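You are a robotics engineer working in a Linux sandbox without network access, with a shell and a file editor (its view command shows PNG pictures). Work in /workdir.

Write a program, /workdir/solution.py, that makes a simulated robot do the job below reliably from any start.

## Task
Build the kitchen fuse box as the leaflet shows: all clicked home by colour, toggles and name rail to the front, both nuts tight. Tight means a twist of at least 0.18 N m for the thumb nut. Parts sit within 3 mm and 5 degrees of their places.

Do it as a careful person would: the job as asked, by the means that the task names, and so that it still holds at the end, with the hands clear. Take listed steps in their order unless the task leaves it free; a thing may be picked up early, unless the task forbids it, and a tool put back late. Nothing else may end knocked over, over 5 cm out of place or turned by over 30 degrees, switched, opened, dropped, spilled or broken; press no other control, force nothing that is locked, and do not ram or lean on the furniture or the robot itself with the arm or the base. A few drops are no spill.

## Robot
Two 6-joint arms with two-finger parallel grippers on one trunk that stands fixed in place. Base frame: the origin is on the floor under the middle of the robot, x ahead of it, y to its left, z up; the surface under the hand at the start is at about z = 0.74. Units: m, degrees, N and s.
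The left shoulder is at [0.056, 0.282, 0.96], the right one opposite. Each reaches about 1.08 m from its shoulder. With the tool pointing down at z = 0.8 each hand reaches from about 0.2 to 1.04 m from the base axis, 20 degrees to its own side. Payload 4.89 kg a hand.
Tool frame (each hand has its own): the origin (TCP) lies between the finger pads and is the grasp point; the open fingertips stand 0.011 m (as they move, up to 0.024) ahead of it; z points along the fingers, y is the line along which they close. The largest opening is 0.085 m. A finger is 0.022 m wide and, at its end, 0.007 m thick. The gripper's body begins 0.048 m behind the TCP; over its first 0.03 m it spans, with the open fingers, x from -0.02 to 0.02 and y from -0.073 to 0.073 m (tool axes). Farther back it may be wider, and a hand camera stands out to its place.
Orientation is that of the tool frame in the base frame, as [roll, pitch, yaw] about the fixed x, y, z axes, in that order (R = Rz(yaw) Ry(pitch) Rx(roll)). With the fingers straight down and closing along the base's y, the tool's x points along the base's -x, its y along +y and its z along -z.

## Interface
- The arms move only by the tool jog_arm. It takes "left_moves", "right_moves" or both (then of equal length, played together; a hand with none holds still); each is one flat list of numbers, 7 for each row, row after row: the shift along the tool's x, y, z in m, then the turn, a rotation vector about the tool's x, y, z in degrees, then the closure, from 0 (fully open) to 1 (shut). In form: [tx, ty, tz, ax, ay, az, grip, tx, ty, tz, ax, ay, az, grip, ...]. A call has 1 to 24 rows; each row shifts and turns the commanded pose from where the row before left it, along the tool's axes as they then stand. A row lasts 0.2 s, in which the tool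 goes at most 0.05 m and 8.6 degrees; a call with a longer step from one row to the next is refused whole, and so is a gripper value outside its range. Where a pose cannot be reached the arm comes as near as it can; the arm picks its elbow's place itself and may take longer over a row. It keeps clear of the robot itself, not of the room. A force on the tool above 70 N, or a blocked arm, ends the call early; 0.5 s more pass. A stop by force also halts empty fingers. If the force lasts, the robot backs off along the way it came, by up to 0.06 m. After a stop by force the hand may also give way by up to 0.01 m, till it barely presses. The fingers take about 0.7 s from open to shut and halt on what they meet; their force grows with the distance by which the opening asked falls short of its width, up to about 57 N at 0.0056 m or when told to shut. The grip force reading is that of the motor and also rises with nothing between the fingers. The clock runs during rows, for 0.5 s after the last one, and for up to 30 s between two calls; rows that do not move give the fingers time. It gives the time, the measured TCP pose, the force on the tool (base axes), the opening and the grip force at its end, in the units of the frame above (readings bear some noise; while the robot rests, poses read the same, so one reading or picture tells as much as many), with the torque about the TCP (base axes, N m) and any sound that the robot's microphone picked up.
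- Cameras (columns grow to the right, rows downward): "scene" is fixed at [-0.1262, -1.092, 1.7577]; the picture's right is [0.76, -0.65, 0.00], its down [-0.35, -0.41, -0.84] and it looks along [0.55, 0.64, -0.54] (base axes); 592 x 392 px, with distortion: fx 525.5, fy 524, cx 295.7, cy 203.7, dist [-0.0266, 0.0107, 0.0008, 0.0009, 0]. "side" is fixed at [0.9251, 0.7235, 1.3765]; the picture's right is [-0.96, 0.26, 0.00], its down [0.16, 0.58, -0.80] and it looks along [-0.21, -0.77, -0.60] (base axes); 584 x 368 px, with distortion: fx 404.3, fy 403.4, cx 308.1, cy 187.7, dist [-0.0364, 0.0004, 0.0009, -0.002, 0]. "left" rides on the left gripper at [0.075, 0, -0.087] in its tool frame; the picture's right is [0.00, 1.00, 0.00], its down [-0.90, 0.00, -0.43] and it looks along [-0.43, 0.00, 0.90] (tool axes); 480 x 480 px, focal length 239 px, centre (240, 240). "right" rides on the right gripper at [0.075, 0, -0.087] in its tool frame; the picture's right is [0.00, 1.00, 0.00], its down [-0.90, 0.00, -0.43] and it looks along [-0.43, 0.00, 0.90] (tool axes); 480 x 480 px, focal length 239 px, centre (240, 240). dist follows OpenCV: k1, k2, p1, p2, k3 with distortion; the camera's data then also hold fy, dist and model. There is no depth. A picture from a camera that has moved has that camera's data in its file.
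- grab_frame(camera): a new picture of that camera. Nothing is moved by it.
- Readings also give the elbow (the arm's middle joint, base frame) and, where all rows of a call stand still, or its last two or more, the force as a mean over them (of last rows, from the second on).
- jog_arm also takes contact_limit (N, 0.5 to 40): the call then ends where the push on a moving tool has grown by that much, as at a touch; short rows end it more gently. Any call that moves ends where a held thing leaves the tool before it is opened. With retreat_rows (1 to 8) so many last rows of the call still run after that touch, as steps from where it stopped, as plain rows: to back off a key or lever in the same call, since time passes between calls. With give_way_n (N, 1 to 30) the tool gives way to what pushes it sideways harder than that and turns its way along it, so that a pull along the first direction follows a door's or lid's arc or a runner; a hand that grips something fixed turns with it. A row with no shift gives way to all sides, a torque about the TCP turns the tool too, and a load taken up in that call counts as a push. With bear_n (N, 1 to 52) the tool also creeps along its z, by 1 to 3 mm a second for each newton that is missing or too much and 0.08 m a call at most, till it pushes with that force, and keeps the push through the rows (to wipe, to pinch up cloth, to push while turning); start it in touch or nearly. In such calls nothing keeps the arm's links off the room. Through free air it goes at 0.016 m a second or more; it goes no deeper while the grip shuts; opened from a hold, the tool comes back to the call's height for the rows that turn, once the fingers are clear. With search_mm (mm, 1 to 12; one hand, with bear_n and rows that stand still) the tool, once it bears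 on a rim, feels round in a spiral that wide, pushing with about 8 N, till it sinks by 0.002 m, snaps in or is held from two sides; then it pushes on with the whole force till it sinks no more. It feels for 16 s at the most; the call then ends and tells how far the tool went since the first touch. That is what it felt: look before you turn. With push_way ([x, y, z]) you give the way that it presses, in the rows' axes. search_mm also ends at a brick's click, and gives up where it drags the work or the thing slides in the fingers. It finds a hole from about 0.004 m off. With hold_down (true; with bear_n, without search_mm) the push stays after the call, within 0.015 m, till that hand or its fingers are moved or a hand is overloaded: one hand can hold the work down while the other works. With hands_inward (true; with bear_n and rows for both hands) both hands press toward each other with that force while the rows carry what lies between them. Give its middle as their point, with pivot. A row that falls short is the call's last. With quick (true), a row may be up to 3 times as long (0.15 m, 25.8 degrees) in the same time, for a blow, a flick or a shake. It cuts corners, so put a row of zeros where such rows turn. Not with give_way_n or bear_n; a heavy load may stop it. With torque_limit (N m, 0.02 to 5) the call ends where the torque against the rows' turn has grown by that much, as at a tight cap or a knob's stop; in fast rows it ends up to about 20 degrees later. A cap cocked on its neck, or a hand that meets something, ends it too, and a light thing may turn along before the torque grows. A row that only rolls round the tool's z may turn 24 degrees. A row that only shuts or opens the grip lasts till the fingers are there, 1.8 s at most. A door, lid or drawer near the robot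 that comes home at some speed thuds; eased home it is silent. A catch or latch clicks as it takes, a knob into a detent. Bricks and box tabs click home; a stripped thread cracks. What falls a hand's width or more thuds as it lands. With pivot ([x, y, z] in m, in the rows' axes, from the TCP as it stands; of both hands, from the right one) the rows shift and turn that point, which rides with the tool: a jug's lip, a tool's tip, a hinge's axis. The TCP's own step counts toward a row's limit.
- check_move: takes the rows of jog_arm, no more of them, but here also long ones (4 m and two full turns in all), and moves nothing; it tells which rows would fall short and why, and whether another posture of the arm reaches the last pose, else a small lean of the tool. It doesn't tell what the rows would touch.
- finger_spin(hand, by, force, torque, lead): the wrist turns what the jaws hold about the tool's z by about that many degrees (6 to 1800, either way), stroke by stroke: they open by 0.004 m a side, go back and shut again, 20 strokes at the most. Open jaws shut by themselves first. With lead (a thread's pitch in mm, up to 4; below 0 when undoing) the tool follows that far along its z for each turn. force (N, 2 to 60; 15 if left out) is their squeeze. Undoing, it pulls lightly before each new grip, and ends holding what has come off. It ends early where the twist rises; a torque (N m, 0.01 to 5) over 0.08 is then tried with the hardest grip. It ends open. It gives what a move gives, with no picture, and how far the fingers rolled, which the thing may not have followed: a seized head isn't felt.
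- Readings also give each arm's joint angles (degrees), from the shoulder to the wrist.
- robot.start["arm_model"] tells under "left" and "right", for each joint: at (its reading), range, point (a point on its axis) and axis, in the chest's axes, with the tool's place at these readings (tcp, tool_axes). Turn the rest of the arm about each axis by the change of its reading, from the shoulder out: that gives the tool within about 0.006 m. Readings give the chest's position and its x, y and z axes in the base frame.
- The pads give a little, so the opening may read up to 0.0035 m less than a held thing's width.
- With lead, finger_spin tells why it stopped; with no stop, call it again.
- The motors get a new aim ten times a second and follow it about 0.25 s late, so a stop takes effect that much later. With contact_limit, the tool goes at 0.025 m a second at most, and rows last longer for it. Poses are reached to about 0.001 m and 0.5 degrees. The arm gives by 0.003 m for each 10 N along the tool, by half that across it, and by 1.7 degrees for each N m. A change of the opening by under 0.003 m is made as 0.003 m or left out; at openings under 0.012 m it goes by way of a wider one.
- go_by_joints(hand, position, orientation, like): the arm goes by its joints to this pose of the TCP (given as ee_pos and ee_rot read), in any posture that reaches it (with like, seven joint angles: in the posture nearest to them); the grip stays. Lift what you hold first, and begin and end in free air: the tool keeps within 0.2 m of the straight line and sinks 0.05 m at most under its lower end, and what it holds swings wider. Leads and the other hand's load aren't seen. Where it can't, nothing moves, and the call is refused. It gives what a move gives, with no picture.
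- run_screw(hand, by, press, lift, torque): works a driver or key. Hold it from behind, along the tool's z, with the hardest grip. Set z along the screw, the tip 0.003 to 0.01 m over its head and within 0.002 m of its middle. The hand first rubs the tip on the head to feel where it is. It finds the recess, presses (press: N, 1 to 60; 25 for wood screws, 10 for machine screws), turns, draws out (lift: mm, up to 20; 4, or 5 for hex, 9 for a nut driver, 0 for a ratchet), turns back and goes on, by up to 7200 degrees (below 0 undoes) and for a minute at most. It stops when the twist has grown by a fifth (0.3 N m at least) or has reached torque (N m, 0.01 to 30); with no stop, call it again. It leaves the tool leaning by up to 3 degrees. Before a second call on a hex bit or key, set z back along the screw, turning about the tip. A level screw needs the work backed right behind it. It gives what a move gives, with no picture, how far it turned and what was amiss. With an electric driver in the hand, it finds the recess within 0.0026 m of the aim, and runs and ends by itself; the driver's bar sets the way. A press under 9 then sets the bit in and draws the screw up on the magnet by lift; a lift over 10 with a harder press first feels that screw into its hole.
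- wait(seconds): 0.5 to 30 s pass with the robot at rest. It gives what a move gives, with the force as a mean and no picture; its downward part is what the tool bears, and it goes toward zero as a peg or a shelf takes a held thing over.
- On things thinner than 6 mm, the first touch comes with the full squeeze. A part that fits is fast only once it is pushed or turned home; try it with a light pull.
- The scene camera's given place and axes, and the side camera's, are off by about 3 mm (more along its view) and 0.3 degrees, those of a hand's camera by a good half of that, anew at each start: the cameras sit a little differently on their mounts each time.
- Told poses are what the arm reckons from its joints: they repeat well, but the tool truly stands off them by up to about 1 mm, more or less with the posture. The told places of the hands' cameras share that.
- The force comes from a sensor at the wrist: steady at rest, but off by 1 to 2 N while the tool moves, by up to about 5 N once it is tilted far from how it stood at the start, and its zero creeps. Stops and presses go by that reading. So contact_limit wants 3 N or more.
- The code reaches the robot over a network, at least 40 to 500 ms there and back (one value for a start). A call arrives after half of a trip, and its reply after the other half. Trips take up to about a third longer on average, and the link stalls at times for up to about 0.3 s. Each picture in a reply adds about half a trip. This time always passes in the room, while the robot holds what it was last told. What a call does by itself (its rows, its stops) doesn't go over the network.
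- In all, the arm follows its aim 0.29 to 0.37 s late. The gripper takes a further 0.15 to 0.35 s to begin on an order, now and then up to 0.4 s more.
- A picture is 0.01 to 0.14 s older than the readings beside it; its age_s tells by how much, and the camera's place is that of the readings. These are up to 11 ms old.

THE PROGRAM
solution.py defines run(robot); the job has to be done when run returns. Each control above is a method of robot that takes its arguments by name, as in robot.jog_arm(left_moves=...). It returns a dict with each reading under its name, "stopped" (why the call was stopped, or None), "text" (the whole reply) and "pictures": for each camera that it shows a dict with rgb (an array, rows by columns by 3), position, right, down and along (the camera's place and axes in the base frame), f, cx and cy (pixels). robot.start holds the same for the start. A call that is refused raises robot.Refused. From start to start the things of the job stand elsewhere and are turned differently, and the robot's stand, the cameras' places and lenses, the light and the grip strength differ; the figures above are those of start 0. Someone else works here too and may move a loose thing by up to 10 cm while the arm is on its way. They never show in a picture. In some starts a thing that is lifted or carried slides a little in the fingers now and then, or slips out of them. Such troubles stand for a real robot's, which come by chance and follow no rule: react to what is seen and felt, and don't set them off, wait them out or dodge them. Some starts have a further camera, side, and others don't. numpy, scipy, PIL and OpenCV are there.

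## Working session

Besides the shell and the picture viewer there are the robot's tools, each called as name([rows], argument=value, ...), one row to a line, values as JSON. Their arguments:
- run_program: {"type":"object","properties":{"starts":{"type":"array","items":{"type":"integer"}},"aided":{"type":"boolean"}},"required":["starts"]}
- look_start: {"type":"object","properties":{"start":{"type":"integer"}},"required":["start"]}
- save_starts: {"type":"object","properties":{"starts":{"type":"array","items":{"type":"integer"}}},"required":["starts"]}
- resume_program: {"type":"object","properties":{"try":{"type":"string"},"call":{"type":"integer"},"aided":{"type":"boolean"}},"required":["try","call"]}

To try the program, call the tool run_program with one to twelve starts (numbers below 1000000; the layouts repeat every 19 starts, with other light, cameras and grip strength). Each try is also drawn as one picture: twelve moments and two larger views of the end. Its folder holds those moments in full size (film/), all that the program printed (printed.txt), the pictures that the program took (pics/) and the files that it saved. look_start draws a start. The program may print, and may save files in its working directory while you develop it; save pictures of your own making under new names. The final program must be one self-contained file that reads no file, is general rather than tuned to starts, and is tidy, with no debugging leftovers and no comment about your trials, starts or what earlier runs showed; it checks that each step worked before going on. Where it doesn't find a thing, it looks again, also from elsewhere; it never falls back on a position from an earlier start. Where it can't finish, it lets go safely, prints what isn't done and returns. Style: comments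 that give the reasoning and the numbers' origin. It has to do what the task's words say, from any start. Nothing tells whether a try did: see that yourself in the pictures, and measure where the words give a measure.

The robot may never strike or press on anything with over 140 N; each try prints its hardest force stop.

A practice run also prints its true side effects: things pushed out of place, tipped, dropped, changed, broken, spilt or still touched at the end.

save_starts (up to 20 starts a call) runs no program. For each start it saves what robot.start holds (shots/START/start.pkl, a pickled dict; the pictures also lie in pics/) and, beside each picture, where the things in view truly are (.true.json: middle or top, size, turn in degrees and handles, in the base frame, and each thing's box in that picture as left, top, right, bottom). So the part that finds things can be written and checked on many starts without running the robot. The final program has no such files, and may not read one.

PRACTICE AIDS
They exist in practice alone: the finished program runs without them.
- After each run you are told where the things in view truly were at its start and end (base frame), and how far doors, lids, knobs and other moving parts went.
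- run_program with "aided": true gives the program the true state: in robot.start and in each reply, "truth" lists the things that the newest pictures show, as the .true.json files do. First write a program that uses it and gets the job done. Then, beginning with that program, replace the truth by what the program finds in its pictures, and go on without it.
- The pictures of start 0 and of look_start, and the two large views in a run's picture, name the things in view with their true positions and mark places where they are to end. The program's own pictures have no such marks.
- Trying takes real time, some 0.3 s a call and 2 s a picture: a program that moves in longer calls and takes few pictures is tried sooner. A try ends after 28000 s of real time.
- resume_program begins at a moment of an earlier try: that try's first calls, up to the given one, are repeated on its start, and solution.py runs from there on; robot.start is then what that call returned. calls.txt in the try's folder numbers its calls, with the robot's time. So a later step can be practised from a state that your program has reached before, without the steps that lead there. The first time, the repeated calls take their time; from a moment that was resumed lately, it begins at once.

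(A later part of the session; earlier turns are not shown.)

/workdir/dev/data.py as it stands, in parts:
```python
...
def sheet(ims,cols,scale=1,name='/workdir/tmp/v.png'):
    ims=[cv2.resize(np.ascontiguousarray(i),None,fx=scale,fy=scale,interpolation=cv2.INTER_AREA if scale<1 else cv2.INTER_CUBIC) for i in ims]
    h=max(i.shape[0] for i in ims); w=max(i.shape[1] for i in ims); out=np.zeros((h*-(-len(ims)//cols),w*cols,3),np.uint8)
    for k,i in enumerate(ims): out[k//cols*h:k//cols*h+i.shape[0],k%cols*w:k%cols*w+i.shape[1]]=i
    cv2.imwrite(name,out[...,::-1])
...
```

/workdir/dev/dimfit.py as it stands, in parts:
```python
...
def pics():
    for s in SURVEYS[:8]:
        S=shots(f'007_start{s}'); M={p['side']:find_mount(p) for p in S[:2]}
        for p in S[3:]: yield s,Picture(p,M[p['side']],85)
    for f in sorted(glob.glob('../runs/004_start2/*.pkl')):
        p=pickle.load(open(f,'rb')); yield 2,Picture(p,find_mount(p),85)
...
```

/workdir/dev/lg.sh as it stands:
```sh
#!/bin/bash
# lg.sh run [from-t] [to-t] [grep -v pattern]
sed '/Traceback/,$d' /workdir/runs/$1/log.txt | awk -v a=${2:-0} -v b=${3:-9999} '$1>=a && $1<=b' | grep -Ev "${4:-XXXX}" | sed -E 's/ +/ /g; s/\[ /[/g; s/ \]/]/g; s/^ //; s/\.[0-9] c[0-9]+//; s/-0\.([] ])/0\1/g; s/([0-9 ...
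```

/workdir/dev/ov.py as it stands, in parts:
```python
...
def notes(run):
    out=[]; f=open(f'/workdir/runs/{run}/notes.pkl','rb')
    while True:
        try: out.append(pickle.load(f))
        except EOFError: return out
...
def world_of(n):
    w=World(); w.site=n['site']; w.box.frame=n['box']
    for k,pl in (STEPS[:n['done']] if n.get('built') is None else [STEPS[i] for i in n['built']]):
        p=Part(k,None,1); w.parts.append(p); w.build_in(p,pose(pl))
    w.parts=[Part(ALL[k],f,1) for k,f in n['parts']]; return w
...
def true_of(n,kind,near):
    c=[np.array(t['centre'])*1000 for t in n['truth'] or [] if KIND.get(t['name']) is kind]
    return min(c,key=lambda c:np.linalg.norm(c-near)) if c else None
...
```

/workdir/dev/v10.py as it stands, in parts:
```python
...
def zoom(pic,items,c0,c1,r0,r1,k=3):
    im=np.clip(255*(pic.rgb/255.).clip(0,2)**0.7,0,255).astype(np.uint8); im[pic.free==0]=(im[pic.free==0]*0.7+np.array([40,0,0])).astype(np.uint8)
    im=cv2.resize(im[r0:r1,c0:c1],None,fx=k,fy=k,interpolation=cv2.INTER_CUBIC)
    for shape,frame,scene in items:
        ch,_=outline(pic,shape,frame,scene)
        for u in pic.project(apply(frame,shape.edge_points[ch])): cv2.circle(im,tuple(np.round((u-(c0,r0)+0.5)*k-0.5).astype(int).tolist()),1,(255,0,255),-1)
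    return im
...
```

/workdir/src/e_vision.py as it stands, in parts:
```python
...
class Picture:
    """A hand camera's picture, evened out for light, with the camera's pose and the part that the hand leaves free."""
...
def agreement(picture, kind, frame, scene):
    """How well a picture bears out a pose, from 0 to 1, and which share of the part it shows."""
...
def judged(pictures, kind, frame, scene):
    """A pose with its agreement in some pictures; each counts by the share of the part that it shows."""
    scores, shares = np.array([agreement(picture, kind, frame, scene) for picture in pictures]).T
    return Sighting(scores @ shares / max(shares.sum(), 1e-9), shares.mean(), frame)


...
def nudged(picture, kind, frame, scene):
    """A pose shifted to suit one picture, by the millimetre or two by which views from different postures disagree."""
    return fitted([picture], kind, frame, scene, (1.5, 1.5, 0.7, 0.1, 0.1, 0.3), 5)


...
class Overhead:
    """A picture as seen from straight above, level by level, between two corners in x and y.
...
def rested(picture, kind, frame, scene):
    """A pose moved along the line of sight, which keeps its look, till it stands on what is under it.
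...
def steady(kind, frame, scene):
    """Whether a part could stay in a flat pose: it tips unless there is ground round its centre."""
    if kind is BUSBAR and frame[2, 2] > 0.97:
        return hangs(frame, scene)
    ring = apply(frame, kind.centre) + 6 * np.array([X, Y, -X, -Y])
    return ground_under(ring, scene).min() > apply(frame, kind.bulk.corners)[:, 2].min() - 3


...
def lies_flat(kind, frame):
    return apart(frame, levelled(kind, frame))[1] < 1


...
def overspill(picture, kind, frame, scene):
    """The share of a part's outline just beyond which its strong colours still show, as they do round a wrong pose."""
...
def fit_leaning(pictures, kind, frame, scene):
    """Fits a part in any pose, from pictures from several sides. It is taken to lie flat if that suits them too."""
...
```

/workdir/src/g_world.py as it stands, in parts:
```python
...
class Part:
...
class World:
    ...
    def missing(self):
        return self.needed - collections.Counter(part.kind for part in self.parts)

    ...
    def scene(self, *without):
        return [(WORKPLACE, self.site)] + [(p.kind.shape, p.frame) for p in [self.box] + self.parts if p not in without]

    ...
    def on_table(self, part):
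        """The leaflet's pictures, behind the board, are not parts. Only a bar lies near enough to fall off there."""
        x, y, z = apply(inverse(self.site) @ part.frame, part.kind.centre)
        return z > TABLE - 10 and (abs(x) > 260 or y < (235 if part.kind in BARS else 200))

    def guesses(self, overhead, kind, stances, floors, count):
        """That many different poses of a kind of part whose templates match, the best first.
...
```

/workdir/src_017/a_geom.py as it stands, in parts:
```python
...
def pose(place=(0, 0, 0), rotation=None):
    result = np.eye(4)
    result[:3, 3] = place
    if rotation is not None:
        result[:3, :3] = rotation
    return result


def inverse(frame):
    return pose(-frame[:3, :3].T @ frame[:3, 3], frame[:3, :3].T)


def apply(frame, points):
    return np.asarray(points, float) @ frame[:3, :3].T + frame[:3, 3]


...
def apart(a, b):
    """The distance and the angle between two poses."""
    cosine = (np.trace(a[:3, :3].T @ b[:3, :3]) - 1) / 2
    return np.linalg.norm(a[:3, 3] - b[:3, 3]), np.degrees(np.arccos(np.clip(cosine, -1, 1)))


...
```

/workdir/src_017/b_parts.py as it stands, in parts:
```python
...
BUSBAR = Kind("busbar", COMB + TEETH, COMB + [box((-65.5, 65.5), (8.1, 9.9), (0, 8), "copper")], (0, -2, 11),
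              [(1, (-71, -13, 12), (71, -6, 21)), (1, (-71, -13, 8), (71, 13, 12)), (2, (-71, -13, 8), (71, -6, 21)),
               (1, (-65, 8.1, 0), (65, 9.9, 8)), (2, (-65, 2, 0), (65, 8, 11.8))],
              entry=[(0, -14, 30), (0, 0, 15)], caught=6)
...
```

```bash
cd /workdir; dev/lg.sh 020_start316 850 960 "press"; cat dev/ov.py; cat dev/s1.py; cat dev/w5.py
```

```text
851 put [0.2 0.07 1.0] [0.3 0.1 -1.8]
859 pic 72 left
862 pic 73 left
865 pic 74 left
868 pic 75 left
868 inspect [-0.0 -224.8] 4
868 box 0.72 0.6 [0.67 0.22 0.2] [-0.04 0.0 -0.1]
868 review thumb nut 0.69 1.0 [2.17 1.0 -0.0] [0.0 -0.03 0]
901 pic 76 left
901 review thumb nut 0.80 1.0 [1.51 1.13 0.0] [0.0 -0.02 0]
906 pic 77 left
906 review thumb nut 0.75 1.0 [2.07 1.1 -0.0] [0.0 -0.01 0]
906 found busbar 0.6 [-15.6 -218.0 -0.2] up [0 0 1]
911 pic 78 left
915 pic 79 left
917 pic 80 left
920 pic 81 left
920 inspect [-17.5 -217.2] 4
920 box 0.76 0.6 [0.7 -0.02 0.5] [-0.0 -0.0 -0.2]
953 LIMIT
953 END cpu 352.98
# ov.py run pic[,pic..] kind : overlay of the believed pose on the pictures (note taken BEFORE the fit of that picture; 'n' uses next note)
from p1 import *
ALL={k.name:k for k in KIND.values()}
def notes(run):
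    out=[]; f=open(f'/workdir/runs/{run}/notes.pkl','rb')
    while True:
        try: out.append(pickle.load(f))
        except EOFError: return out
def pics(run):
    N=notes(run); S=shots(run); S=[s for s in S if not os.path.basename(s['file']).startswith('000')]
    return {n['pic']:(n,S[n['pic']-3]) for n in N[2:]}
def world_of(n):
    w=World(); w.site=n['site']; w.box.frame=n['box']
    for k,pl in (STEPS[:n['done']] if n.get('built') is None else [STEPS[i] for i in n['built']]):
        p=Part(k,None,1); w.parts.append(p); w.build_in(p,pose(pl))
    w.parts=[Part(ALL[k],f,1) for k,f in n['parts']]; return w
def zoom(pic,items,centre,half=70,z=4,raw=None):
    u=np.clip(np.round(pic.project(np.array([centre]))[0]).astype(int),half,480-half); o=u-half
    im=np.clip(255*(pic.rgb/255.).clip(0,2)**0.7,0,255).astype(np.uint8)[o[1]:o[1]+2*half,o[0]:o[0]+2*half]; im=cv2.resize(im,None,fx=z,fy=z,interpolation=cv2.INTER_CUBIC)
    for shape,frame,scene,col in items:
        ch,_=outline(pic,shape,frame,scene)
        for q in pic.project(apply(frame,shape.edge_points[ch])): cv2.circle(im,tuple(np.round((q-o+0.5)*z-0.5).astype(int).tolist()),1,col,-1)
    return im
def true_of(n,kind,near):
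    c=[np.array(t['centre'])*1000 for t in n['truth'] or [] if KIND.get(t['name']) is kind]
    return min(c,key=lambda c:np.linalg.norm(c-near)) if c else None
if __name__=='__main__':
    ims=[]
    for spec in sys.argv[1:]:
        run,k,name=spec.split(':'); n,s=pics(run)[int(k)]; w=world_of(n); pic=Picture(s,n['mount'],n['opening'])
        cand=[p for p in w.parts if p.kind.name.startswith(name)]; part=min(cand,key=lambda p:np.linalg.norm(p.frame[:3,3]-pic.tool[:3,3])); scene=w.scene(part)
        mid=apply(part.frame,part.kind.shape.middle); t=true_of(n,part.kind,mid)
        if n['load']: res=fit_held(pic,part.kind,part.frame,scene)
        else: res=fit_lying(pic,part.kind,part.frame,scene,7)
        tight=judged(pic,part.kind,fit(pic,part.kind.shape,part.frame,scene,(8,8,.7,.4,.4,8),7),scene)
        print(spec,'prior',t-mid,'res %.2f'%res[0],t-apply(res[2],part.kind.shape.middle),'tight %.2f'%tight[0],t-apply(tight[2],part.kind.shape.middle),np.array(data.LAST['judged'].last))
        ims.append(zoom(pic,[(part.kind.shape,tight[2],scene,(255,0,255))],mid))
    sheet(ims,3)
from data import *
import sys
run=sys.argv[1]; ims=[]
for k in sys.argv[2].split(','):
    f=glob.glob(f'/workdir/runs/{run}/pics/{int(k):03d}_*.png')[0]; im=cv2.imread(f)[...,::-1].copy(); cv2.putText(im,k,(5,20),0,0.7,(255,0,255),2); ims.append(im)
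sheet(ims,int(sys.argv[3]),float(sys.argv[4]))
# replay the inspects of runs: w5.py list | w5.py i,j,k | w5.py mod m r
from ov import *
import re
data.LAST["log"]=lambda *a:None
def cases(pattern):
    out=[]
    for d in sorted(glob.glob('/workdir/runs/'+pattern)):
        run=os.path.basename(d); N={n['pic']:n for n in notes(run)}; ks=[]; seen=[]
        for l in open(d+'/log.txt'):
            m=re.search(r' pic (\d+)',l)
            if m: ks.append(int(m[1]))
            m=re.search(r'inspect \[ *(\S+) +(\S+) *\] (\d)',l)
            if m:
                k=ks[-int(m[3]):]; n=N[k[0]]; w=world_of(n); place=apply(w.site,(float(m[1]),float(m[2]),0))[:2]; T={}
                for j in k:
                    for t in N[j]['truth'] or []:
                        kind=KIND.get(t['name']); c=np.array(t['centre'])*1000
                        if kind and w.missing()[kind] and np.abs(c[:2]-place).max()<150 and all(np.linalg.norm(apply(p.frame,kind.shape.middle)-c)>9 for p in w.at_hand(kind)) and not (t['tilt']<3 and np.linalg.norm(c[:2]-w.site[:2,3])<110 and c[2]>785): T[t['name'],tuple(c)]=(kind.name,c,t['tilt'])
                if T and not any(set(T)<=s for s in seen): seen.append(set(T)); out.append((run,k,place,list(T.values())))
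    return out
def replay(case,cache={}):
    run,ks,place,T=case
    if run not in cache: cache.clear(); cache[run]=pics(run)
    P=cache[run]; n=P[ks[0]][0]; w=world_of(n); pc=[Picture(P[k][1],P[k][0]['mount'],P[k][0]['opening']) for k in ks]
    for p,l in zip(w.parts,n['leaning']): p.pictures=pc[1:] if l else []
    return w,pc
if __name__=='__main__':
    if sys.argv[1]=='list':
        C=[c for p in sys.argv[2:] for c in cases(p)]; pickle.dump(C,open('../tmp/cases.pkl','wb')); print(len(C)); sys.exit()
    C=pickle.load(open('../tmp/cases.pkl','rb'))
    for i in (range(int(sys.argv[3]),len(C),int(sys.argv[2])) if sys.argv[1]=='mod' else eval('['+sys.argv[1]+']')):
        w,pc=replay(C[i]); run,ks,place,T=C[i]; t0=time.time(); old=list(w.parts)
        (w.study if hasattr(w,'study') else lambda pc,place:(w.review(pc[0]),w.search_closely(pc,place)))(pc,place)
        new=[p for p in w.parts if p not in old]; o=''
        for name,c,tilt in T:
            m=[p for p in new if p.kind.name==name and np.linalg.norm(apply(p.frame,p.kind.shape.middle)-c)<40]
            if not m: o+=f' {name}({tilt}) MISSED'; continue
            p=m[0]; new.remove(p); d=np.linalg.norm(apply(p.frame,p.kind.shape.middle)-c); a=np.degrees(np.arccos(np.clip(p.frame[2,2],-1,1))); e=min(abs(a-tilt),abs(180-a-tilt) if p.kind is NUT else 999)
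            o+=f" {name}({tilt}) {p.score:.2f} d{d:.0f} a{e:.0f}{' L'*bool(p.pictures)}{' BAD'*bool(d>4.5 or e>7)};"
        print(i,run[9:],ks[0],o,['EXTRA '+p.kind.name for p in new] or '',['LOST '+p.kind.name for p in old if p not in w.parts] or '','%.0fs'%(time.time()-t0),flush=True)
```

```bash
cd /workdir; export OMP_NUM_THREADS=1 OPENBLAS_NUM_THREADS=1; dev/lg.sh 020_start319 630 960 "press|box " | grep -E "pic|found|inspect" | head -50; cd dev; python - <<'E'
from ov import *
for run in ['020_start319','020_start316']:
    for n in notes(run):
        for t in n['truth'] or []:
            if t['name']=='comb busbar' and n['t']>630:
                c=np.array(t['centre'])*1000
                print(run,n['pic'],round(n['t']),apply(inverse(n['site']),c).round(1),t['tilt'],t.get('turn'),t.get('size'))
for r in BUSBAR.rests: print(r[2,:], apply(r,BUSBAR.centre)[2])
E
```

```text
642 pic 55 right
644 pic 56 right
646 pic 57 right
648 pic 58 right
648 inspect [0.1 -225.8] 4
681 pic 59 right
684 pic 60 right
684 found busbar 0.7 [11.4 -227.48 2.3] up [0 -0.93 0.3]
691 pic 61 right
697 pic 62 right
698 pic 63 right
700 pic 64 right
703 pic 65 right
703 inspect [11.7 -227.5] 4
735 pic 66 right
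735 found busbar 0.6 [16.9 -226.6 -3.7] up [0 0.35 0.9]
742 pic 67 right
753 pic 68 right
755 pic 69 right
757 pic 70 right
759 pic 71 right
759 inspect [17.5 -227.0] 4
792 pic 72 right
795 pic 73 right
795 found busbar 0.7 [11.2 -227.66 2.3] up [0 -0.93 0.3]
799 pic 74 right
812 pic 75 right
814 pic 76 right
816 pic 77 right
819 pic 78 right
819 inspect [15.7 -227.8] 4
851 pic 79 right
854 pic 80 right
854 found busbar 0.7 [11.4 -227.14 2.3] up [0 -0.93 0.3]
861 pic 81 right
874 pic 82 right
875 pic 83 right
877 pic 84 right
880 pic 85 right
880 inspect [15.2 -230.6] 4
912 pic 86 right
912 found busbar 0.5 [15.9 -224.7 -3.7] up [0 0.35 0.9]
919 pic 87 right
928 pic 88 right
930 pic 89 right
933 pic 90 right
935 pic 91 right
935 inspect [17.4 -226.9] 4
020_start319 55 642 [  15.  -228.3    2.3] 90 None [0.142, 0.026, 0.021]
020_start319 56 644 [  15.  -228.3    2.3] 90 None [0.142, 0.026, 0.021]
020_start319 57 646 [  15.  -228.3    2.3] 90 None [0.142, 0.026, 0.021]
020_start319 58 649 [  15.  -228.3    2.3] 90 None [0.142, 0.026, 0.021]
020_start319 59 681 [  15.  -228.3    2.3] 90 None [0.142, 0.026, 0.021]
020_start319 60 684 [  15.  -228.3    2.3] 90 None [0.142, 0.026, 0.021]
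020_start319 61 691 [  15.  -228.3    2.3] 90 None [0.142, 0.026, 0.021]
020_start319 62 697 [  15.  -228.3    2.3] 90 None [0.142, 0.026, 0.021]
020_start319 63 699 [  15.  -228.3    2.3] 90 None [0.142, 0.026, 0.021]
020_start319 64 701 [  15.  -228.3    2.3] 90 None [0.142, 0.026, 0.021]
020_start319 65 703 [  15.  -228.3    2.3] 90 None [0.142, 0.026, 0.021]
020_start319 66 736 [  15.  -228.3    2.3] 90 None [0.142, 0.026, 0.021]
020_start319 67 742 [  15.  -228.3    2.3] 90 None [0.142, 0.026, 0.021]
020_start319 68 753 [  15.  -228.3    2.3] 90 None [0.142, 0.026, 0.021]
020_start319 69 755 [  15.  -228.3    2.3] 90 None [0.142, 0.026, 0.021]
020_start319 70 757 [  15.  -228.3    2.3] 90 None [0.142, 0.026, 0.021]
020_start319 71 760 [  15.  -228.3    2.3] 90 None [0.142, 0.026, 0.021]
020_start319 72 792 [  15.  -228.3    2.3] 90 None [0.142, 0.026, 0.021]
020_start319 73 795 [  15.  -228.3    2.3] 90 None [0.142, 0.026, 0.021]
020_start319 74 800 [  15.  -228.3    2.3] 90 None [0.142, 0.026, 0.021]
020_start319 75 812 [  15.  -228.3    2.3] 90 None [0.142, 0.026, 0.021]
020_start319 76 815 [  15.  -228.3    2.3] 90 None [0.142, 0.026, 0.021]
020_start319 77 817 [  15.  -228.3    2.3] 90 None [0.142, 0.026, 0.021]
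020_start319 78 819 [  15.  -228.3    2.3] 90 None [0.142, 0.026, 0.021]
020_start319 79 851 [  15.  -228.3    2.3] 90 None [0.142, 0.026, 0.021]
020_start319 80 854 [  15.  -228.3    2.3] 90 None [0.142, 0.026, 0.021]
020_start319 81 861 [  15.  -228.3    2.3] 90 None [0.142, 0.026, 0.021]
020_start319 82 874 [  15.  -228.3    2.3] 90 None [0.142, 0.026, 0.021]
020_start319 83 876 [  15.  -228.3    2.3] 90 None [0.142, 0.026, 0.021]
020_start319 84 878 [  15.  -228.3    2.3] 90 None [0.142, 0.026, 0.021]
020_start319 85 880 [  15.  -228.3    2.3] 90 None [0.142, 0.026, 0.021]
020_start319 86 912 [  15.  -228.3    2.3] 90 None [0.142, 0.026, 0.021]
020_start319 87 919 [  15.  -228.3    2.3] 90 None [0.142, 0.026, 0.021]
020_start319 88 929 [  18.  -228.3    2.3] 90 None [0.142, 0.026, 0.021]
020_start319 89 931 [  18.  -228.3    2.3] 90 None [0.142, 0.026, 0.021]
020_start319 90 933 [  18.  -228.3    2.3] 90 None [0.142, 0.026, 0.021]
020_start319 91 935 [  18.  -228.3    2.3] 90 None [0.142, 0.026, 0.021]
020_start316 57 631 [-314.5  -77.7   23.3] 0 None [0.142, 0.026, 0.021]
020_start316 58 651 [-314.5  -77.7   23.3] 0 None [0.142, 0.026, 0.021]
020_start316 59 675 [-314.5  -77.7   23.3] 0 None [0.142, 0.026, 0.021]
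020_start316 60 677 [-314.5  -77.7   23.3] 0 None [0.142, 0.026, 0.021]
020_start316 61 680 [-314.5  -77.7   23.3] 0 None [0.142, 0.026, 0.021]
020_start316 62 684 [-314.5  -77.7   23.3] 0 None [0.142, 0.026, 0.021]
020_start316 63 714 [-314.5  -77.7   23.3] 0 None [0.142, 0.026, 0.021]
020_start316 64 730 [-314.5  -77.7   23.3] 0 None [0.142, 0.026, 0.021]
020_start316 65 740 [-314.5  -77.7   23.3] 0 None [0.142, 0.026, 0.021]
020_start316 66 763 [-314.5  -77.7   23.3] 0 None [0.142, 0.026, 0.021]
020_start316 67 786 [ -1.5 -79.1  29.3] 132 None [0.142, 0.026, 0.021]
020_start316 68 788 [ -1.5 -79.1  29.3] 132 None [0.142, 0.026, 0.021]
020_start316 69 791 [ -1.5 -79.1  29.3] 132 None [0.142, 0.026, 0.021]
020_start316 70 794 [ -1.5 -79.1  29.3] 132 None [0.142, 0.026, 0.021]
020_start316 71 829 [ -1.5 -79.1  29.3] 132 None [0.142, 0.026, 0.021]
020_start316 72 860 [ -12.7 -219.1    2.3] 90 None [0.142, 0.026, 0.021]
020_start316 73 862 [ -12.7 -219.1    2.3] 90 None [0.142, 0.026, 0.021]
020_start316 74 865 [ -12.7 -219.1    2.3] 90 None [0.142, 0.026, 0.021]
020_start316 75 868 [ -12.7 -219.1    2.3] 90 None [0.142, 0.026, 0.021]
020_start316 76 902 [ -12.7 -219.1    2.3] 90 None [0.142, 0.026, 0.021]
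020_start316 77 907 [ -12.7 -219.1    2.3] 90 None [0.142, 0.026, 0.021]
020_start316 78 912 [ -12.7 -219.1    2.3] 90 None [0.142, 0.026, 0.021]
020_start316 79 915 [ -12.7 -219.1    2.3] 90 None [0.142, 0.026, 0.021]
020_start316 80 918 [ -12.7 -219.1    2.3] 90 None [0.142, 0.026, 0.021]
020_start316 81 921 [ -12.7 -219.1    2.3] 90 None [0.142, 0.026, 0.021]
[ 0.   0.   1.  12.5] 23.5
[ 0.   0.4  0.9 -2.9] 6.704871610490233
[-0.  -0.4 -0.9 16.3] 7.230108245141901
[ 0.  1.  0. 13.] 11.000000000004714
[ 0.  -0.9  0.4  9.2] 15.070585181037716
```

```bash
cd /workdir/dev; export OMP_NUM_THREADS=1 OPENBLAS_NUM_THREADS=1; cat > r6.py <<'E'
from w5 import *
def cs(run,ks,place): 
    P=pics(run); n=P[ks[0]][0]; w=world_of(n); pc=[Picture(P[k][1],P[k][0]['mount'],P[k][0]['opening']) for k in ks]
    for p,l in zip(w.parts,n['leaning']): p.pictures=pc[1:] if l else []
    return w,pc,apply(w.site,(*place,0))[:2],n
if __name__=='__main__':
    ims=[]
    for run,ks,pl in [('020_start319',[55,56,57,58],(0,-226)),('020_start316',[72,73,74,75],(0,-225))]:
        w,pc,place,n=cs(run,ks,pl)
        c=true_of(n,BUSBAR,np.r_[place,750])
        for p in pc: ims.append(zoom(p,[],c,half=80,z=2))
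    sheet(ims,4)
E
python r6.py
```

```text
(no output)
```

View /workdir/tmp/v.png

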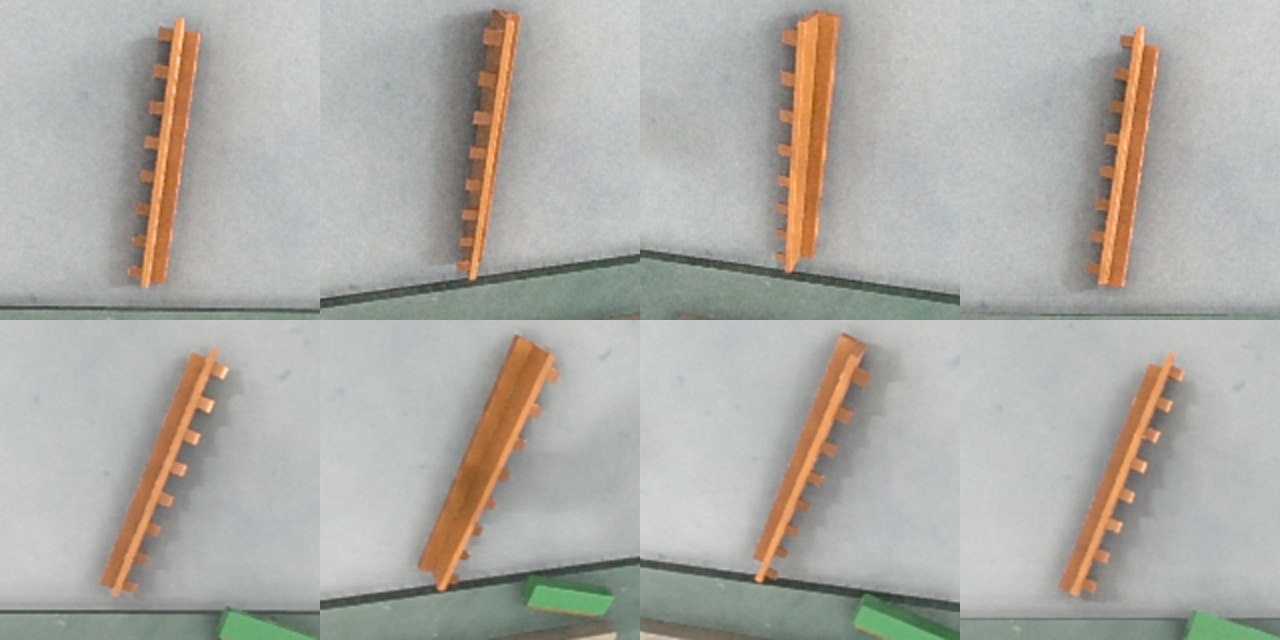

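```bash
cd /workdir/dev; export OMP_NUM_THREADS=1 OPENBLAS_NUM_THREADS=1; cat > r7.py <<'E'
from r6 import *
for run,ks,pl in [('020_start319',[55,56,57,58],(0,-226)),('020_start316',[72,73,74,75],(0,-225))]:
    w,pc,place,n=cs(run,ks,pl); c=true_of(n,BUSBAR,np.r_[place,750]); print(run,w.missing())
    ov_=Overhead(pc[0],place-170,place+170,w.scene()); scene=w.scene()
    for f in w.guesses(ov_,BUSBAR,range(5),(-5,30,75),10):
        s,_,g=fit_leaning(pc,BUSBAR,f,scene); part=Part(BUSBAR,g,s)
        print(f[2,:3],apply(f,BUSBAR.shape.middle)-c,'-> %.2f'%s,g[2,:3],apply(g,BUSBAR.shape.middle)-c,'rest %.1f'%apart(g,rested(pc[0],BUSBAR,g,scene))[0],lies_flat(BUSBAR,g),steady(BUSBAR,g,scene),w.on_table(part),apply(inverse(w.site)@g,BUSBAR.centre), judged(pc,BUSBAR,g,scene)[:2])
E
python r7.py
```

```text
020_start319 Counter({<Kind object at 0x7fb130c08380>: 1})
[0. 1. 0.] [2.1 0.2 0. ] -> 0.41 [0. 1. 0.] [ 1.2  0.7 -0. ] rest 0.1 True True True [  13.8 -227.     0.3] (np.float64(0.4559766174399551), np.float64(1.0))
[ 0.  -0.9  0.4] [-0.5  5.   0. ] -> 0.41 [ 0.  -0.9  0.4] [1.3 3.  0.1] rest 0.1 True True True [  12.3 -227.     4.4] (np.float64(0.5586454161808745), np.float64(1.0))
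[ 0.  -0.4 -0.9] [ 2.4 -6.  -6.2] -> 0.35 [-0.   0.2 -1. ] [ 1.3 -3.4 -7.9] rest 9.5 False True True [  16.6 -226.7   -6.5] (np.float64(0.34117694240627267), np.float64(0.9978287841191067))
[0.  0.4 0.9] [ 1.7 -2.4 -6.1] -> 0.28 [-0. -0.  1.] [ 2.1  0.3 -2.5] rest 0.0 True False True [  12.7 -225.8    0.3] (np.float64(0.30859576260796506), np.float64(1.0))
[0. 0. 1.] [-1.3 -1.3 -2.5] -> 0.34 [0. 0. 1.] [ 1.9 -2.8 -2.5] rest 0.0 True False True [  19.8 -226.6    0.3] (np.float64(0.3194305261698003), np.float64(1.0))
[ 0.  -0.9  0.4] [-17.6   6.2   0. ] -> 0.32 [ 0.  -0.9  0.4] [-12.8   5.2   0.2] rest 0.1 True True True [  10.1 -241.1    4.5] (np.float64(0.4440691273142494), np.float64(1.0))
[0. 1. 0.] [-31.1   5.3   0. ] -> 0.27 [0.  1.  0.1] [-28.8   2.9 -13.4] rest 13.9 False True True [  13.  -257.2  -13.1] (np.float64(0.26975002368717055), np.float64(0.46112212938943115))
[ 0.  -0.4 -0.9] [11.9 -9.5 -6.2] -> 0.17 [ 0.  -0.2 -1. ] [ 15.5  -9.7 -12.9] rest 9.5 False True True [  26.7 -213.1  -10.8] (np.float64(0.16713185494083382), np.float64(0.9732001913411595))
[ 0.  -0.9  0.4] [32.1  2.4  9.1] -> 0.24 [ 0.  -0.9  0.3] [36.3 -2.2  2.8] rest 6.0 False True True [  17.2 -192.     7.2] (np.float64(0.3787416302381515), np.float64(0.9934533414011026))
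[0. 1. 0.] [34.4 -2.6 10.7] -> 0.27 [ 0.  1. -0.] [37.6 -5.1 -3.1] rest 15.7 False True True [  19.5 -190.6   -2.8] (np.float64(0.3223159772215243), np.float64(0.9360570248055045))
020_start316 Counter({<Kind object at 0x7fb130c08380>: 1})
[0. 1. 0.] [-6.4  2.2  0. ] -> 0.41 [-0.  1. -0.] [-0.3 -0.4 -0.3] rest 0.4 True True True [ -11.8 -219.6    0. ] (np.float64(0.5216114838804644), np.float64(1.0))
[ 0.  -0.9  0.4] [-3.6 -4.8  0. ] -> 0.39 [ 0.  -0.9  0.4] [-1.3 -2.2 -0. ] rest 0.1 True True True [ -10.8 -220.3    4.3] (np.float64(0.4568085683632199), np.float64(1.0))
[ 0.  -0.4 -0.9] [ 0.6  3.3 -6.2] -> 0.52 [ 0.  -0.8 -0.6] [  1.5   5.5 -14.3] rest 12.5 False True True [ -16.6 -218.2  -10.8] (np.float64(0.5867069930316716), np.float64(0.737221172142541))
[0.  0.4 0.9] [ 2.2  2.  -6.1] -> 0.29 [-0.   0.4  0.9] [-0.6  3.1 -6.1] rest 0.1 True True True [ -17.7 -218.9   -4.1] (np.float64(0.3150749247564111), np.float64(1.0))
[0. 0. 1.] [ 1.1  0.9 -2.5] -> 0.31 [-0. -0.  1.] [ 0.7  3.6 -2.5] rest 0.0 True False True [ -14.5 -219.2    0.3] (np.float64(0.2608113889935041), np.float64(1.0))
[ 0.  -0.9  0.4] [-20.1   2.4   0. ] -> 0.28 [ 0.  -0.9  0.4] [-23.8   7.1   0. ] rest 0.0 True True True [ -20.  -242.8    4.4] (np.float64(0.3368247521719174), np.float64(1.0))
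[0. 1. 0.] [ 28.6 -13.2  10.7] -> 0.19 [-0.  -0.9  0.4] [ 35.7 -17.1   9.5] rest 1.2 True False True [   4.2 -183.3   13.9] (np.float64(0.22825290240243165), np.float64(1.0))
[ 0.  -0.4 -0.9] [12.5  1.1 -6.2] -> 0.21 [-0.  0. -1.] [ 1.1  1.1 -4.4] rest 2.6 False True True [ -15.6 -217.3   -2.7] (np.float64(0.2078431523706369), np.float64(1.0))
[ 0.  -0.9  0.4] [-36.7  10.5   0. ] -> 0.22 [-0.  -0.9  0.4] [-40.4  13.9   0. ] rest 0.0 True True True [ -26.8 -259.4    4.4] (np.float64(0.25735908517893685), np.float64(1.0))
[0. 0. 1.] [-9.7  5.6 -2.5] -> 0.29 [-0.   0.4  0.9] [-0.6  3.1 -6.1] rest 0.1 True True True [ -17.7 -218.9   -4.1] (np.float64(0.3148315058815244), np.float64(1.0))
```

```bash
cd /workdir/dev; export OMP_NUM_THREADS=1 OPENBLAS_NUM_THREADS=1; cat > r8.py <<'E'
from r6 import *
ims=[]
for run,ks,pl in [('020_start319',[55,56,57,58],(0,-226)),('020_start316',[72,73,74,75],(0,-225))]:
    w,pc,place,n=cs(run,ks,pl); c=true_of(n,BUSBAR,np.r_[place,750])
    ov_=Overhead(pc[0],place-170,place+170,w.scene()); scene=w.scene()
    f=w.guesses(ov_,BUSBAR,range(5),(-5,30,75),10)[0]
    s,_,g=fit_leaning(pc,BUSBAR,f,scene)
    for p in pc:
        v=nudged(p,BUSBAR,g,scene); print('%.2f %.2f over %.2f'%(agreement(p,BUSBAR,g,scene)[0],v.score,overspill(p,BUSBAR,v.frame,scene)),(v.frame-g)[:3,3])
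        ims.append(zoom(p,[(BUSBAR.shape,v.frame,scene,(0,0,255))],apply(g,(-40,0,10)),half=40,z=4))
sheet(ims,4)
E
python r8.py; sed -n 1,215p ../src/e_vision.py
```

```text
0.41 0.44 over 0.17 [-1.7  0.1 -0.1]
0.56 0.58 over 0.11 [ 0.1 -0.8 -0. ]
0.41 0.50 over 0.16 [-1.9  0.5 -0.1]
0.45 0.45 over 0.19 [-0.2  0.1 -0. ]
0.43 0.34 over 0.23 [-0.3 -1.1 -0.1]
0.59 0.60 over 0.05 [-0.   0.2 -0.1]
0.59 0.63 over 0.10 [-0.4  0.3 -0.3]
0.48 0.33 over 0.22 [-0.  -1.5  0. ]


# ---------------------------------------------------------------------------------------------------- seeing
# Things are found in two stages: templates of their view from above are run over the picture, then each good
# match is fitted by its edges and judged by how well its edges and colours agree with the picture.

SEEN, SURE = 0.45, 0.62  # scores from which a part counts as found, and as needing no better explanation


def tint(rgb):
    """Log brightness and two log colour ratios, which do not change with the amount of light."""
    log = np.log(np.maximum(rgb, 0) + 8)
    return np.stack([log.mean(-1), log[..., 0] - log[..., 1], log[..., 2] - log[..., 1]], -1)


def likeness(seen, expected):
    """From 0 to 1, how like an expected tint a seen one is. Shade and glare change hue least and brightness most."""
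    size = np.linalg.norm(expected[..., 1:], axis=-1)
    way, change = unit(expected[..., 1:] + 1e-6), seen - expected
    along = (change[..., 1] * way[..., 0] + change[..., 2] * way[..., 1]) / (0.11 + 0.3 * size)
    across = (change[..., 1] * way[..., 1] - change[..., 2] * way[..., 0]) / (0.11 + 0.1 * size)
    return np.exp(-0.5 * (along ** 2 + across ** 2 + (change[..., 0] / 0.42) ** 2))


def trace(scene, origin, ways):
    """For rays into a scene of (shape, pose): the distance, colour and normal at the first hit, and whose it is."""
    depth, owner = np.full(len(ways), 1e5), np.full(len(ways), -1)
    colour, normal = np.tile(np.array(COLOURS["table"], float), (len(ways), 1)), np.zeros((len(ways), 3))
    for i, (shape, frame) in enumerate(scene):
        start, local = apply(inverse(frame), origin), ways @ frame[:3, :3]
        middle = shape.middle - start
        near = np.flatnonzero(middle @ middle - (local @ middle) ** 2 < shape.radius ** 2)
        if len(near):
            reach, face = shape.cast(start, local[near])
            first = reach < depth[near]
            near, face = near[first], face[first]
            depth[near], owner[near] = reach[first], i
            colour[near], normal[near] = shape.colours[shape.solid_of[face]], shape.normals[face] @ frame[:3, :3].T
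    return depth, colour, normal, owner


def shaded(colour, normal):
    """The light comes from above: upright faces show about three quarters as bright."""
    return colour * (0.75 + 0.25 * np.maximum(normal[:, 2:], 0))


class Picture:
    """A hand camera's picture, evened out for light, with the camera's pose and the part that the hand leaves free."""

    def __init__(self, shot, mount, opening):
        axes = Rotation.from_matrix(np.stack([shot["right"], shot["down"], shot["along"]], 1)).as_matrix()
        self.tool = pose(np.multiply(shot["position"], 1000), axes) @ inverse(CAMERA)
        self.camera = self.tool @ mount
        self.eye = self.camera[:3, 3]
        self.focal, self.centre = shot["f"], np.array([shot["cx"], shot["cy"]]) - 0.5
        self.free = np.ones(shot["rgb"].shape[:2], np.uint8)
        for corners, _ in hand_solids(opening)[:9]:
            cv2.fillConvexPoly(self.free, cv2.convexHull(self.project(apply(self.tool, corners)).astype(np.int32)), 0)
        self.free = cv2.erode(self.free, np.ones((5, 5), np.uint8), borderValue=0)
        # Table, plate, cover and paper are all light grey, and some of them fill a part of every picture.
        rgb = shot["rgb"].astype(np.float32)
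        samples = cv2.blur(rgb, (3, 3))[::4, ::4][self.free[::4, ::4] > 0]
        tints = tint(samples)
        pale = np.linalg.norm(tints[:, 1:], axis=1) < 0.3
        pale &= tints[:, 0] > np.percentile(tints[:, 0], 95) - 0.5
        self.rgb = rgb * (np.float32((176, 180, 178)) / np.median(samples[pale] if pale.any() else samples, axis=0))
        self.smooth = cv2.GaussianBlur(self.rgb, (0, 0), 0.8)

    def project(self, points):
        local = apply(inverse(self.camera), points)
        return self.focal * local[:, :2] / np.maximum(local[:, 2:], 5) + self.centre

    def rays(self, pixels):
        return unit(np.c_[(pixels - self.centre) / self.focal, np.ones(len(pixels))]) @ self.camera[:3, :3].T

    def shows(self, pixels):
        column, row = np.clip(np.round(pixels), 0, np.subtract(self.free.shape[::-1], 1)).astype(int).T
        return self.free[row, column] > 0

    @staticmethod
    def sample(image, pixels):
        pixels = pixels.astype(np.float32)
        return cv2.remap(image, pixels[..., 0], pixels[..., 1], cv2.INTER_CUBIC, borderMode=cv2.BORDER_REPLICATE)

    def tints(self, pixels):
        return tint(self.sample(self.smooth, pixels[None])[0])

    def crossings(self, frame, points, ways):
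        """For points on a thing's edges: their pixels, the edges' normals in the picture, and pixels per mm across."""
        points, ways = apply(frame, points), ways @ frame[:3, :3].T
        pixels = self.project(points)
        along = unit(self.project(points + 0.5 * ways) - pixels)
        normals = np.c_[-along[:, 1], along[:, 0]]
        gain = np.stack([dot(self.project(points + 0.1 * axis) - pixels, normals) for axis in np.eye(3)], 1) / 0.1
        return pixels, normals, gain

    def steps(self, pixels, normals, contrast, reach):
        """Looks across each edge for steps in colour: where they are, in pixels, and how clear (1 is plain).

        Where a strong contrast is expected, only steps that go the expected way count.
        """
        offsets = np.arange(-reach - 1.5, reach + 1.6, 0.5)
        along = normals[:, ::-1] * (1, -1)
        line = pixels[:, None] + offsets[:, None] * normals[:, None]
        colours = sum(self.sample(self.rgb, line + side * along[:, None]) for side in (-1.5, -0.5, 0.5, 1.5)) / 4
        change = colours[:, 4:] - colours[:, :-4] + colours[:, 3:-1] - colours[:, 1:-3]
        strong = np.linalg.norm(contrast, axis=1, keepdims=True) > 0.45
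        slope = np.where(strong, dot(change, unit(contrast)[:, None]), np.linalg.norm(change, axis=2))
        before, peak, after = slope[:, :-2], slope[:, 1:-1], slope[:, 2:]
        place = offsets[3:-3] + 0.25 * np.clip((before - after) / np.minimum(before - 2 * peak + after, -1e-6), -1, 1)
        level = colours[:, 3:-3].mean(2) + 25
        return place, np.where((peak >= before) & (peak > after), np.maximum(peak / level - 0.07, 0) / 0.3, 0)


def most_met(clearness, effects, reach):
    """Of several moves, given by how far each shifts every edge, how well each lands the edges on steps."""
    met = cv2.dilate(clearness.astype(np.float32), np.ones((1, 5)))
    index = np.clip(np.round(2 * (effects + reach)), 0, met.shape[1] - 1).astype(int)
    return met[np.arange(len(met))[:, None], index].mean(0)


def find_mount(shot):
    """The camera's place on the hand, from the light strips on the open fingers; the nominal one if unclear.

    Each strip lies between a dark pad and a dark finger, so its long edges show on any background. Its rear end
    and the pad's tip show in most lights. A mark is a point, the way of its edge and the way to the lighter side.
    """
    inner, outer, rear = 43.75, 48.85, -26.5
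    marks = [((11, side * y, z), Z, side * np.sign(47 - y) * Y)
             for side in (-1, 1) for y in (inner, outer) for z in range(-24, -6, 2)]
    marks += [((11, side * y, rear), Y, Z) for side in (-1, 1) for y in np.linspace(inner + 1.5, outer - 1.5, 9)]
    marks += [((x, side * OPEN / 2, 11), X, Z) for side in (-1, 1) for x in np.linspace(-6, 6, 9)]
    points, ways, inward = np.array(marks, float).transpose(1, 0, 2)
    picture, mount = Picture(shot, CAMERA, OPEN), CAMERA
    for reach in (16, 2):
        picture.camera = picture.tool @ mount
        pixels, normals, gain = picture.crossings(picture.tool, points, ways)
        gain = gain @ picture.tool[:3, :3]
        place, clearness = picture.steps(pixels, normals, np.sign(dot(gain, inward))[:, None] * np.ones(3), reach)
        trials = np.array(list(itertools.product(np.linspace(-0.3, 0.3, 21) * reach, repeat=3)))
        shift = trials[most_met(np.tanh(clearness / 2), -gain @ trials.T, reach).argmax()] * (reach > 2)
        for tolerance in (2, 1, 0.5):
            trust = np.tanh(clearness) / (1 + ((place + (gain @ shift)[:, None]) / tolerance) ** 2) ** 2
            misses, weights = place[np.arange(len(place)), trust.argmax(1)], np.sqrt(trust.max(1))
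            shift = np.linalg.lstsq(-gain * weights[:, None], misses * weights, rcond=None)[0]
        mount = shifted(mount, shift)
    return mount if weights[:36].mean() > 0.6 and weights[36:].mean() > 0.4 else CAMERA


def outline(picture, shape, frame, scene):
    """The edge points of a shape that should show in the picture, with the contrast expected across each.

    Those are left out that lie close to another edge, be it the shape's own or one that would be there without it.
    """
    points, ways = apply(frame, shape.edge_points), shape.edge_ways @ frame[:3, :3].T
    distance = np.linalg.norm(points - picture.eye, axis=1)
    across = np.abs(dot(ways, points - picture.eye)) < 0.93 * distance  # not seen end on
    chosen = np.flatnonzero(picture.shows(picture.project(points)) & across)
    chosen = chosen[::len(chosen) // 700 + 1]
    pixels, normals, _ = picture.crossings(frame, shape.edge_points[chosen], shape.edge_ways[chosen])
    sides = picture.rays(np.vstack([pixels + offset * normals for offset in (-0.25, 0.25, -1.5, 1.5)]))
    depth, colour, normal, _ = trace([(shape, frame)] + scene, picture.eye, sides)
    depth, colour = depth.reshape(4, -1), np.log(shaded(colour, normal) + 8).reshape(4, -1, 3)
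    normal = normal.reshape(4, -1, 3)
    contrast = colour[1] - colour[0]
    real = (np.abs(contrast).max(1) > 0.02) | (dot(normal[0], normal[1]) < 0.85) | (np.abs(depth[0] - depth[1]) > 4)
    alone = (np.abs(colour[2:] - colour[:2]).max((0, 2)) < np.maximum(0.1, 0.4 * np.abs(contrast).max(1)))
    keep = np.flatnonzero((np.abs(depth[:2].min(0) - distance[chosen]) < 0.012 * distance[chosen]) & real & alone)
    if len(keep):
        sides = picture.rays(np.vstack([pixels[keep] + offset * normals[keep] for offset in (-3, 3)]))
        behind = np.log(trace(scene, picture.eye, sides)[1] + 8).reshape(2, -1, 3)
        keep = keep[dot(behind[1] - behind[0], contrast[keep]) <= 0.5 * dot(contrast[keep], contrast[keep]) + 0.02]
    return chosen[keep], contrast[keep]


def evidence(picture, shape, frame, chosen, contrast, span, axes):
    """For chosen edge points: the steps near each, how each point shifts as the shape moves, and what it is worth.

    The last result is where each point's step lies if the whole shape has shifted in the picture so as to meet most.
    """
    points, middle = apply(frame, shape.edge_points[chosen]), apply(frame, shape.middle)
    pixels, normals, gain = picture.crossings(frame, shape.edge_points[chosen], shape.edge_ways[chosen])
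    place, clearness = picture.steps(pixels, normals, contrast, span)
    clearness = np.tanh(clearness) * np.clip(np.linalg.norm(contrast, axis=1, keepdims=True) / 0.6, 0.3, 1)
    effect = np.c_[gain @ axes, np.radians(np.cross(points - middle, gain) @ axes)]
    # A point is good to about 0.5 pixels, and all points of one edge share an error of about 0.3.
    _, edge, lengths = np.unique(shape.ends[chosen] @ (1, 10000), return_inverse=True, return_counts=True)
    worth = 1 / (0.5 ** 2 + lengths[edge] * 0.3 ** 2)
    shifts = np.array(list(itertools.product(np.arange(-span, span + 0.1), repeat=2)))
    nearness = 1 - 0.08 * (shifts ** 2).sum(1) / span ** 2
    votes = most_met(clearness * worth[:, None], normals @ shifts.T, span) * nearness
    return place, clearness, effect, worth, normals @ shifts[votes.argmax()]


def fit(pictures, shape, frame, scene, spread, reach=5, axes=np.eye(3)):
    """Moves a shape till its edges lie on those in the pictures.

    spread: how far the given pose may be off, along and about the axes. reach: the same in pixels.
    """
    moved = np.zeros(6)
    for stage, span in enumerate((reach, 3, 2)):
        if stage < 2:
            outlines = [(picture, *outline(picture, shape, frame, scene)) for picture in pictures]
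        found = [evidence(picture, shape, frame, chosen, contrast, span, axes)
                 for picture, chosen, contrast in outlines if len(chosen) >= 12]
        if not found:
            break
        place, clearness, effect, worth, shift = map(np.concatenate, zip(*found))
        expected, each = shift * (stage == 0), np.arange(len(place))  # the shift keeps parallel edges apart
        for tolerance in ((2.5, 2, 1.5, 1), (1.5, 1, 0.7), (0.7, 0.5))[stage]:
            trust = clearness / (1 + ((place - expected[:, None]) / tolerance) ** 2) ** 2
            best = trust.argmax(1)
            weights = trust[each, best] * worth
            change = np.linalg.solve(effect.T * weights @ effect + np.diag(np.power(spread, -2.0)),
                                     effect.T @ (weights * place[each, best]) - moved / np.square(spread))
```

View /workdir/tmp/v.png

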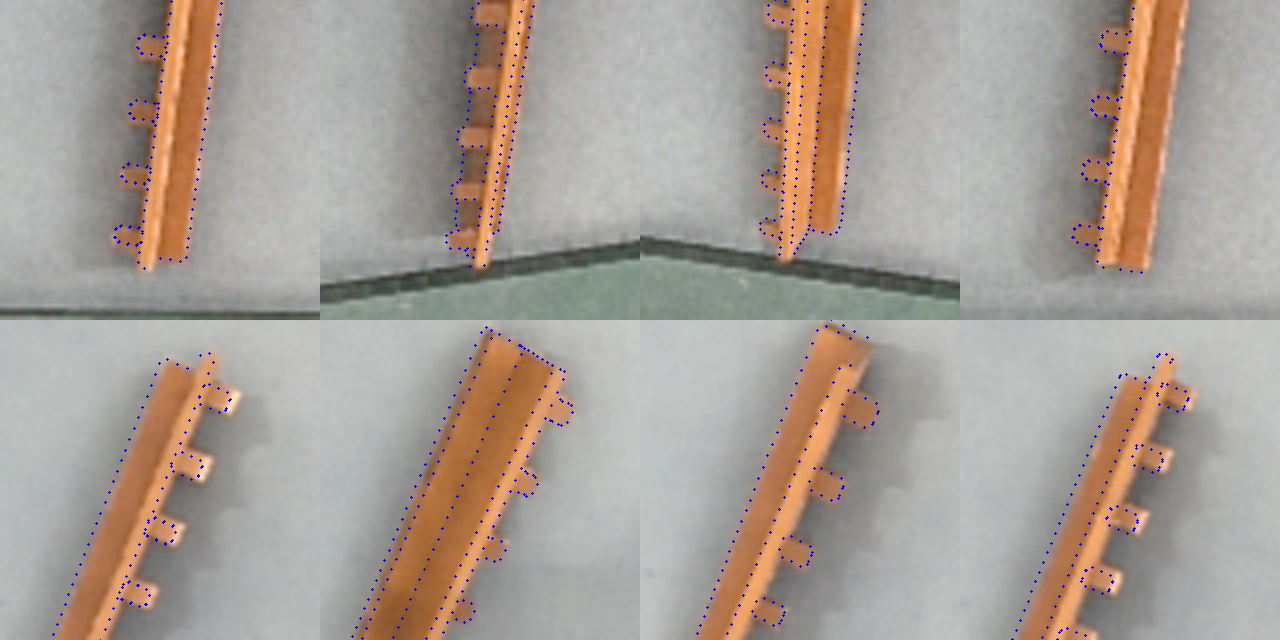

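```bash
cd /workdir/dev; export OMP_NUM_THREADS=1 OPENBLAS_NUM_THREADS=1; cat > r8.py <<'E'
from r6 import *
ims=[]
for run,ks,pl in [('020_start319',[55,56,57,58],(0,-226)),('020_start316',[72,73,74,75],(0,-225))]:
    w,pc,place,n=cs(run,ks,pl); c=true_of(n,BUSBAR,np.r_[place,750])
    ov_=Overhead(pc[0],place-170,place+170,w.scene()); scene=w.scene()
    f=w.guesses(ov_,BUSBAR,range(5),(-5,30,75),10)[0]
    s,_,g=fit_leaning(pc,BUSBAR,f,scene)
    for p in pc:
        S=np.array([[agreement(p,BUSBAR,g@pose((dx,0,dz)),scene)[0] for dz in np.arange(-3,3.1,.5)] for dx in np.arange(-3,3.1,1)])
        i,j=np.unravel_index(S.argmax(),S.shape); h=g@pose((i-3,0,j/2-3))
        print(i-3,j/2-3,np.round(S[i]*100).astype(int),'over %.2f'%overspill(p,BUSBAR,h,scene),'nudged',(inverse(g)@nudged(p,BUSBAR,g,scene).frame)[:3,3])
        ims.append(zoom(p,[(BUSBAR.shape,h,scene,(0,0,255))],apply(g,(-50,0,10)),half=26,z=6))
sheet(ims,4)
E
python r8.py; grep -n "copper\|orange" ../src/b_parts.py | head
```

```text
2 -1.0 [26 35 44 48 49 46 43 41 43 44 42 36 27] over 0.13 nudged [ 1.7 -0.1 -0.2]
0 -0.5 [22 23 31 43 54 59 56 47 39 32 30 26 19] over 0.12 nudged [-0.2 -0.  -0.8]
2 1.0 [35 40 39 35 33 36 45 52 52 48 40 31 26] over 0.28 nudged [ 1.9 -0.1  0.3]
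0 0.5 [28 35 38 40 42 42 45 46 44 44 43 39 31] over 0.22 nudged [ 0.2 -0.   0. ]
0 0.0 [23 30 34 37 40 43 43 39 34 29 24 18 16] over 0.15 nudged [ 0.2 -0.1  1.1]
0 -0.5 [19 27 37 48 57 61 59 51 40 30 24 23 25] over 0.04 nudged [-0.1 -0.1 -0.2]
-1 -0.5 [17 23 33 48 61 65 60 48 36 26 20 16 13] over 0.06 nudged [-0.5 -0.3 -0.1]
1 0.0 [25 29 32 37 45 51 52 46 39 33 27 21 14] over 0.21 nudged [0.5 0.  1.4]
12:               red=(164, 67, 64), grey=(119, 124, 132), orange=(205, 116, 56), brass=(135, 115, 62), screw=(66, 64, 64),
13:               copper=(172, 78, 36), sheen=(70, 70, 74), hole=(30, 32, 32))
148:COMB = [box((-71.3, 71.3), (-13, 13), (8, 11.8), "orange"), box((-71.3, 71.3), (-13, -6.1), (11.8, 21), "orange")]
149:TEETH = [box((x - 2.5, x + 2.5), (8.2, 9.8), (0, 8), "copper") for x in PITCH * np.arange(-3.5, 4)]
150:BUSBAR = Kind("busbar", COMB + TEETH, COMB + [box((-65.5, 65.5), (8.1, 9.9), (0, 8), "copper")], (0, -2, 11),
```

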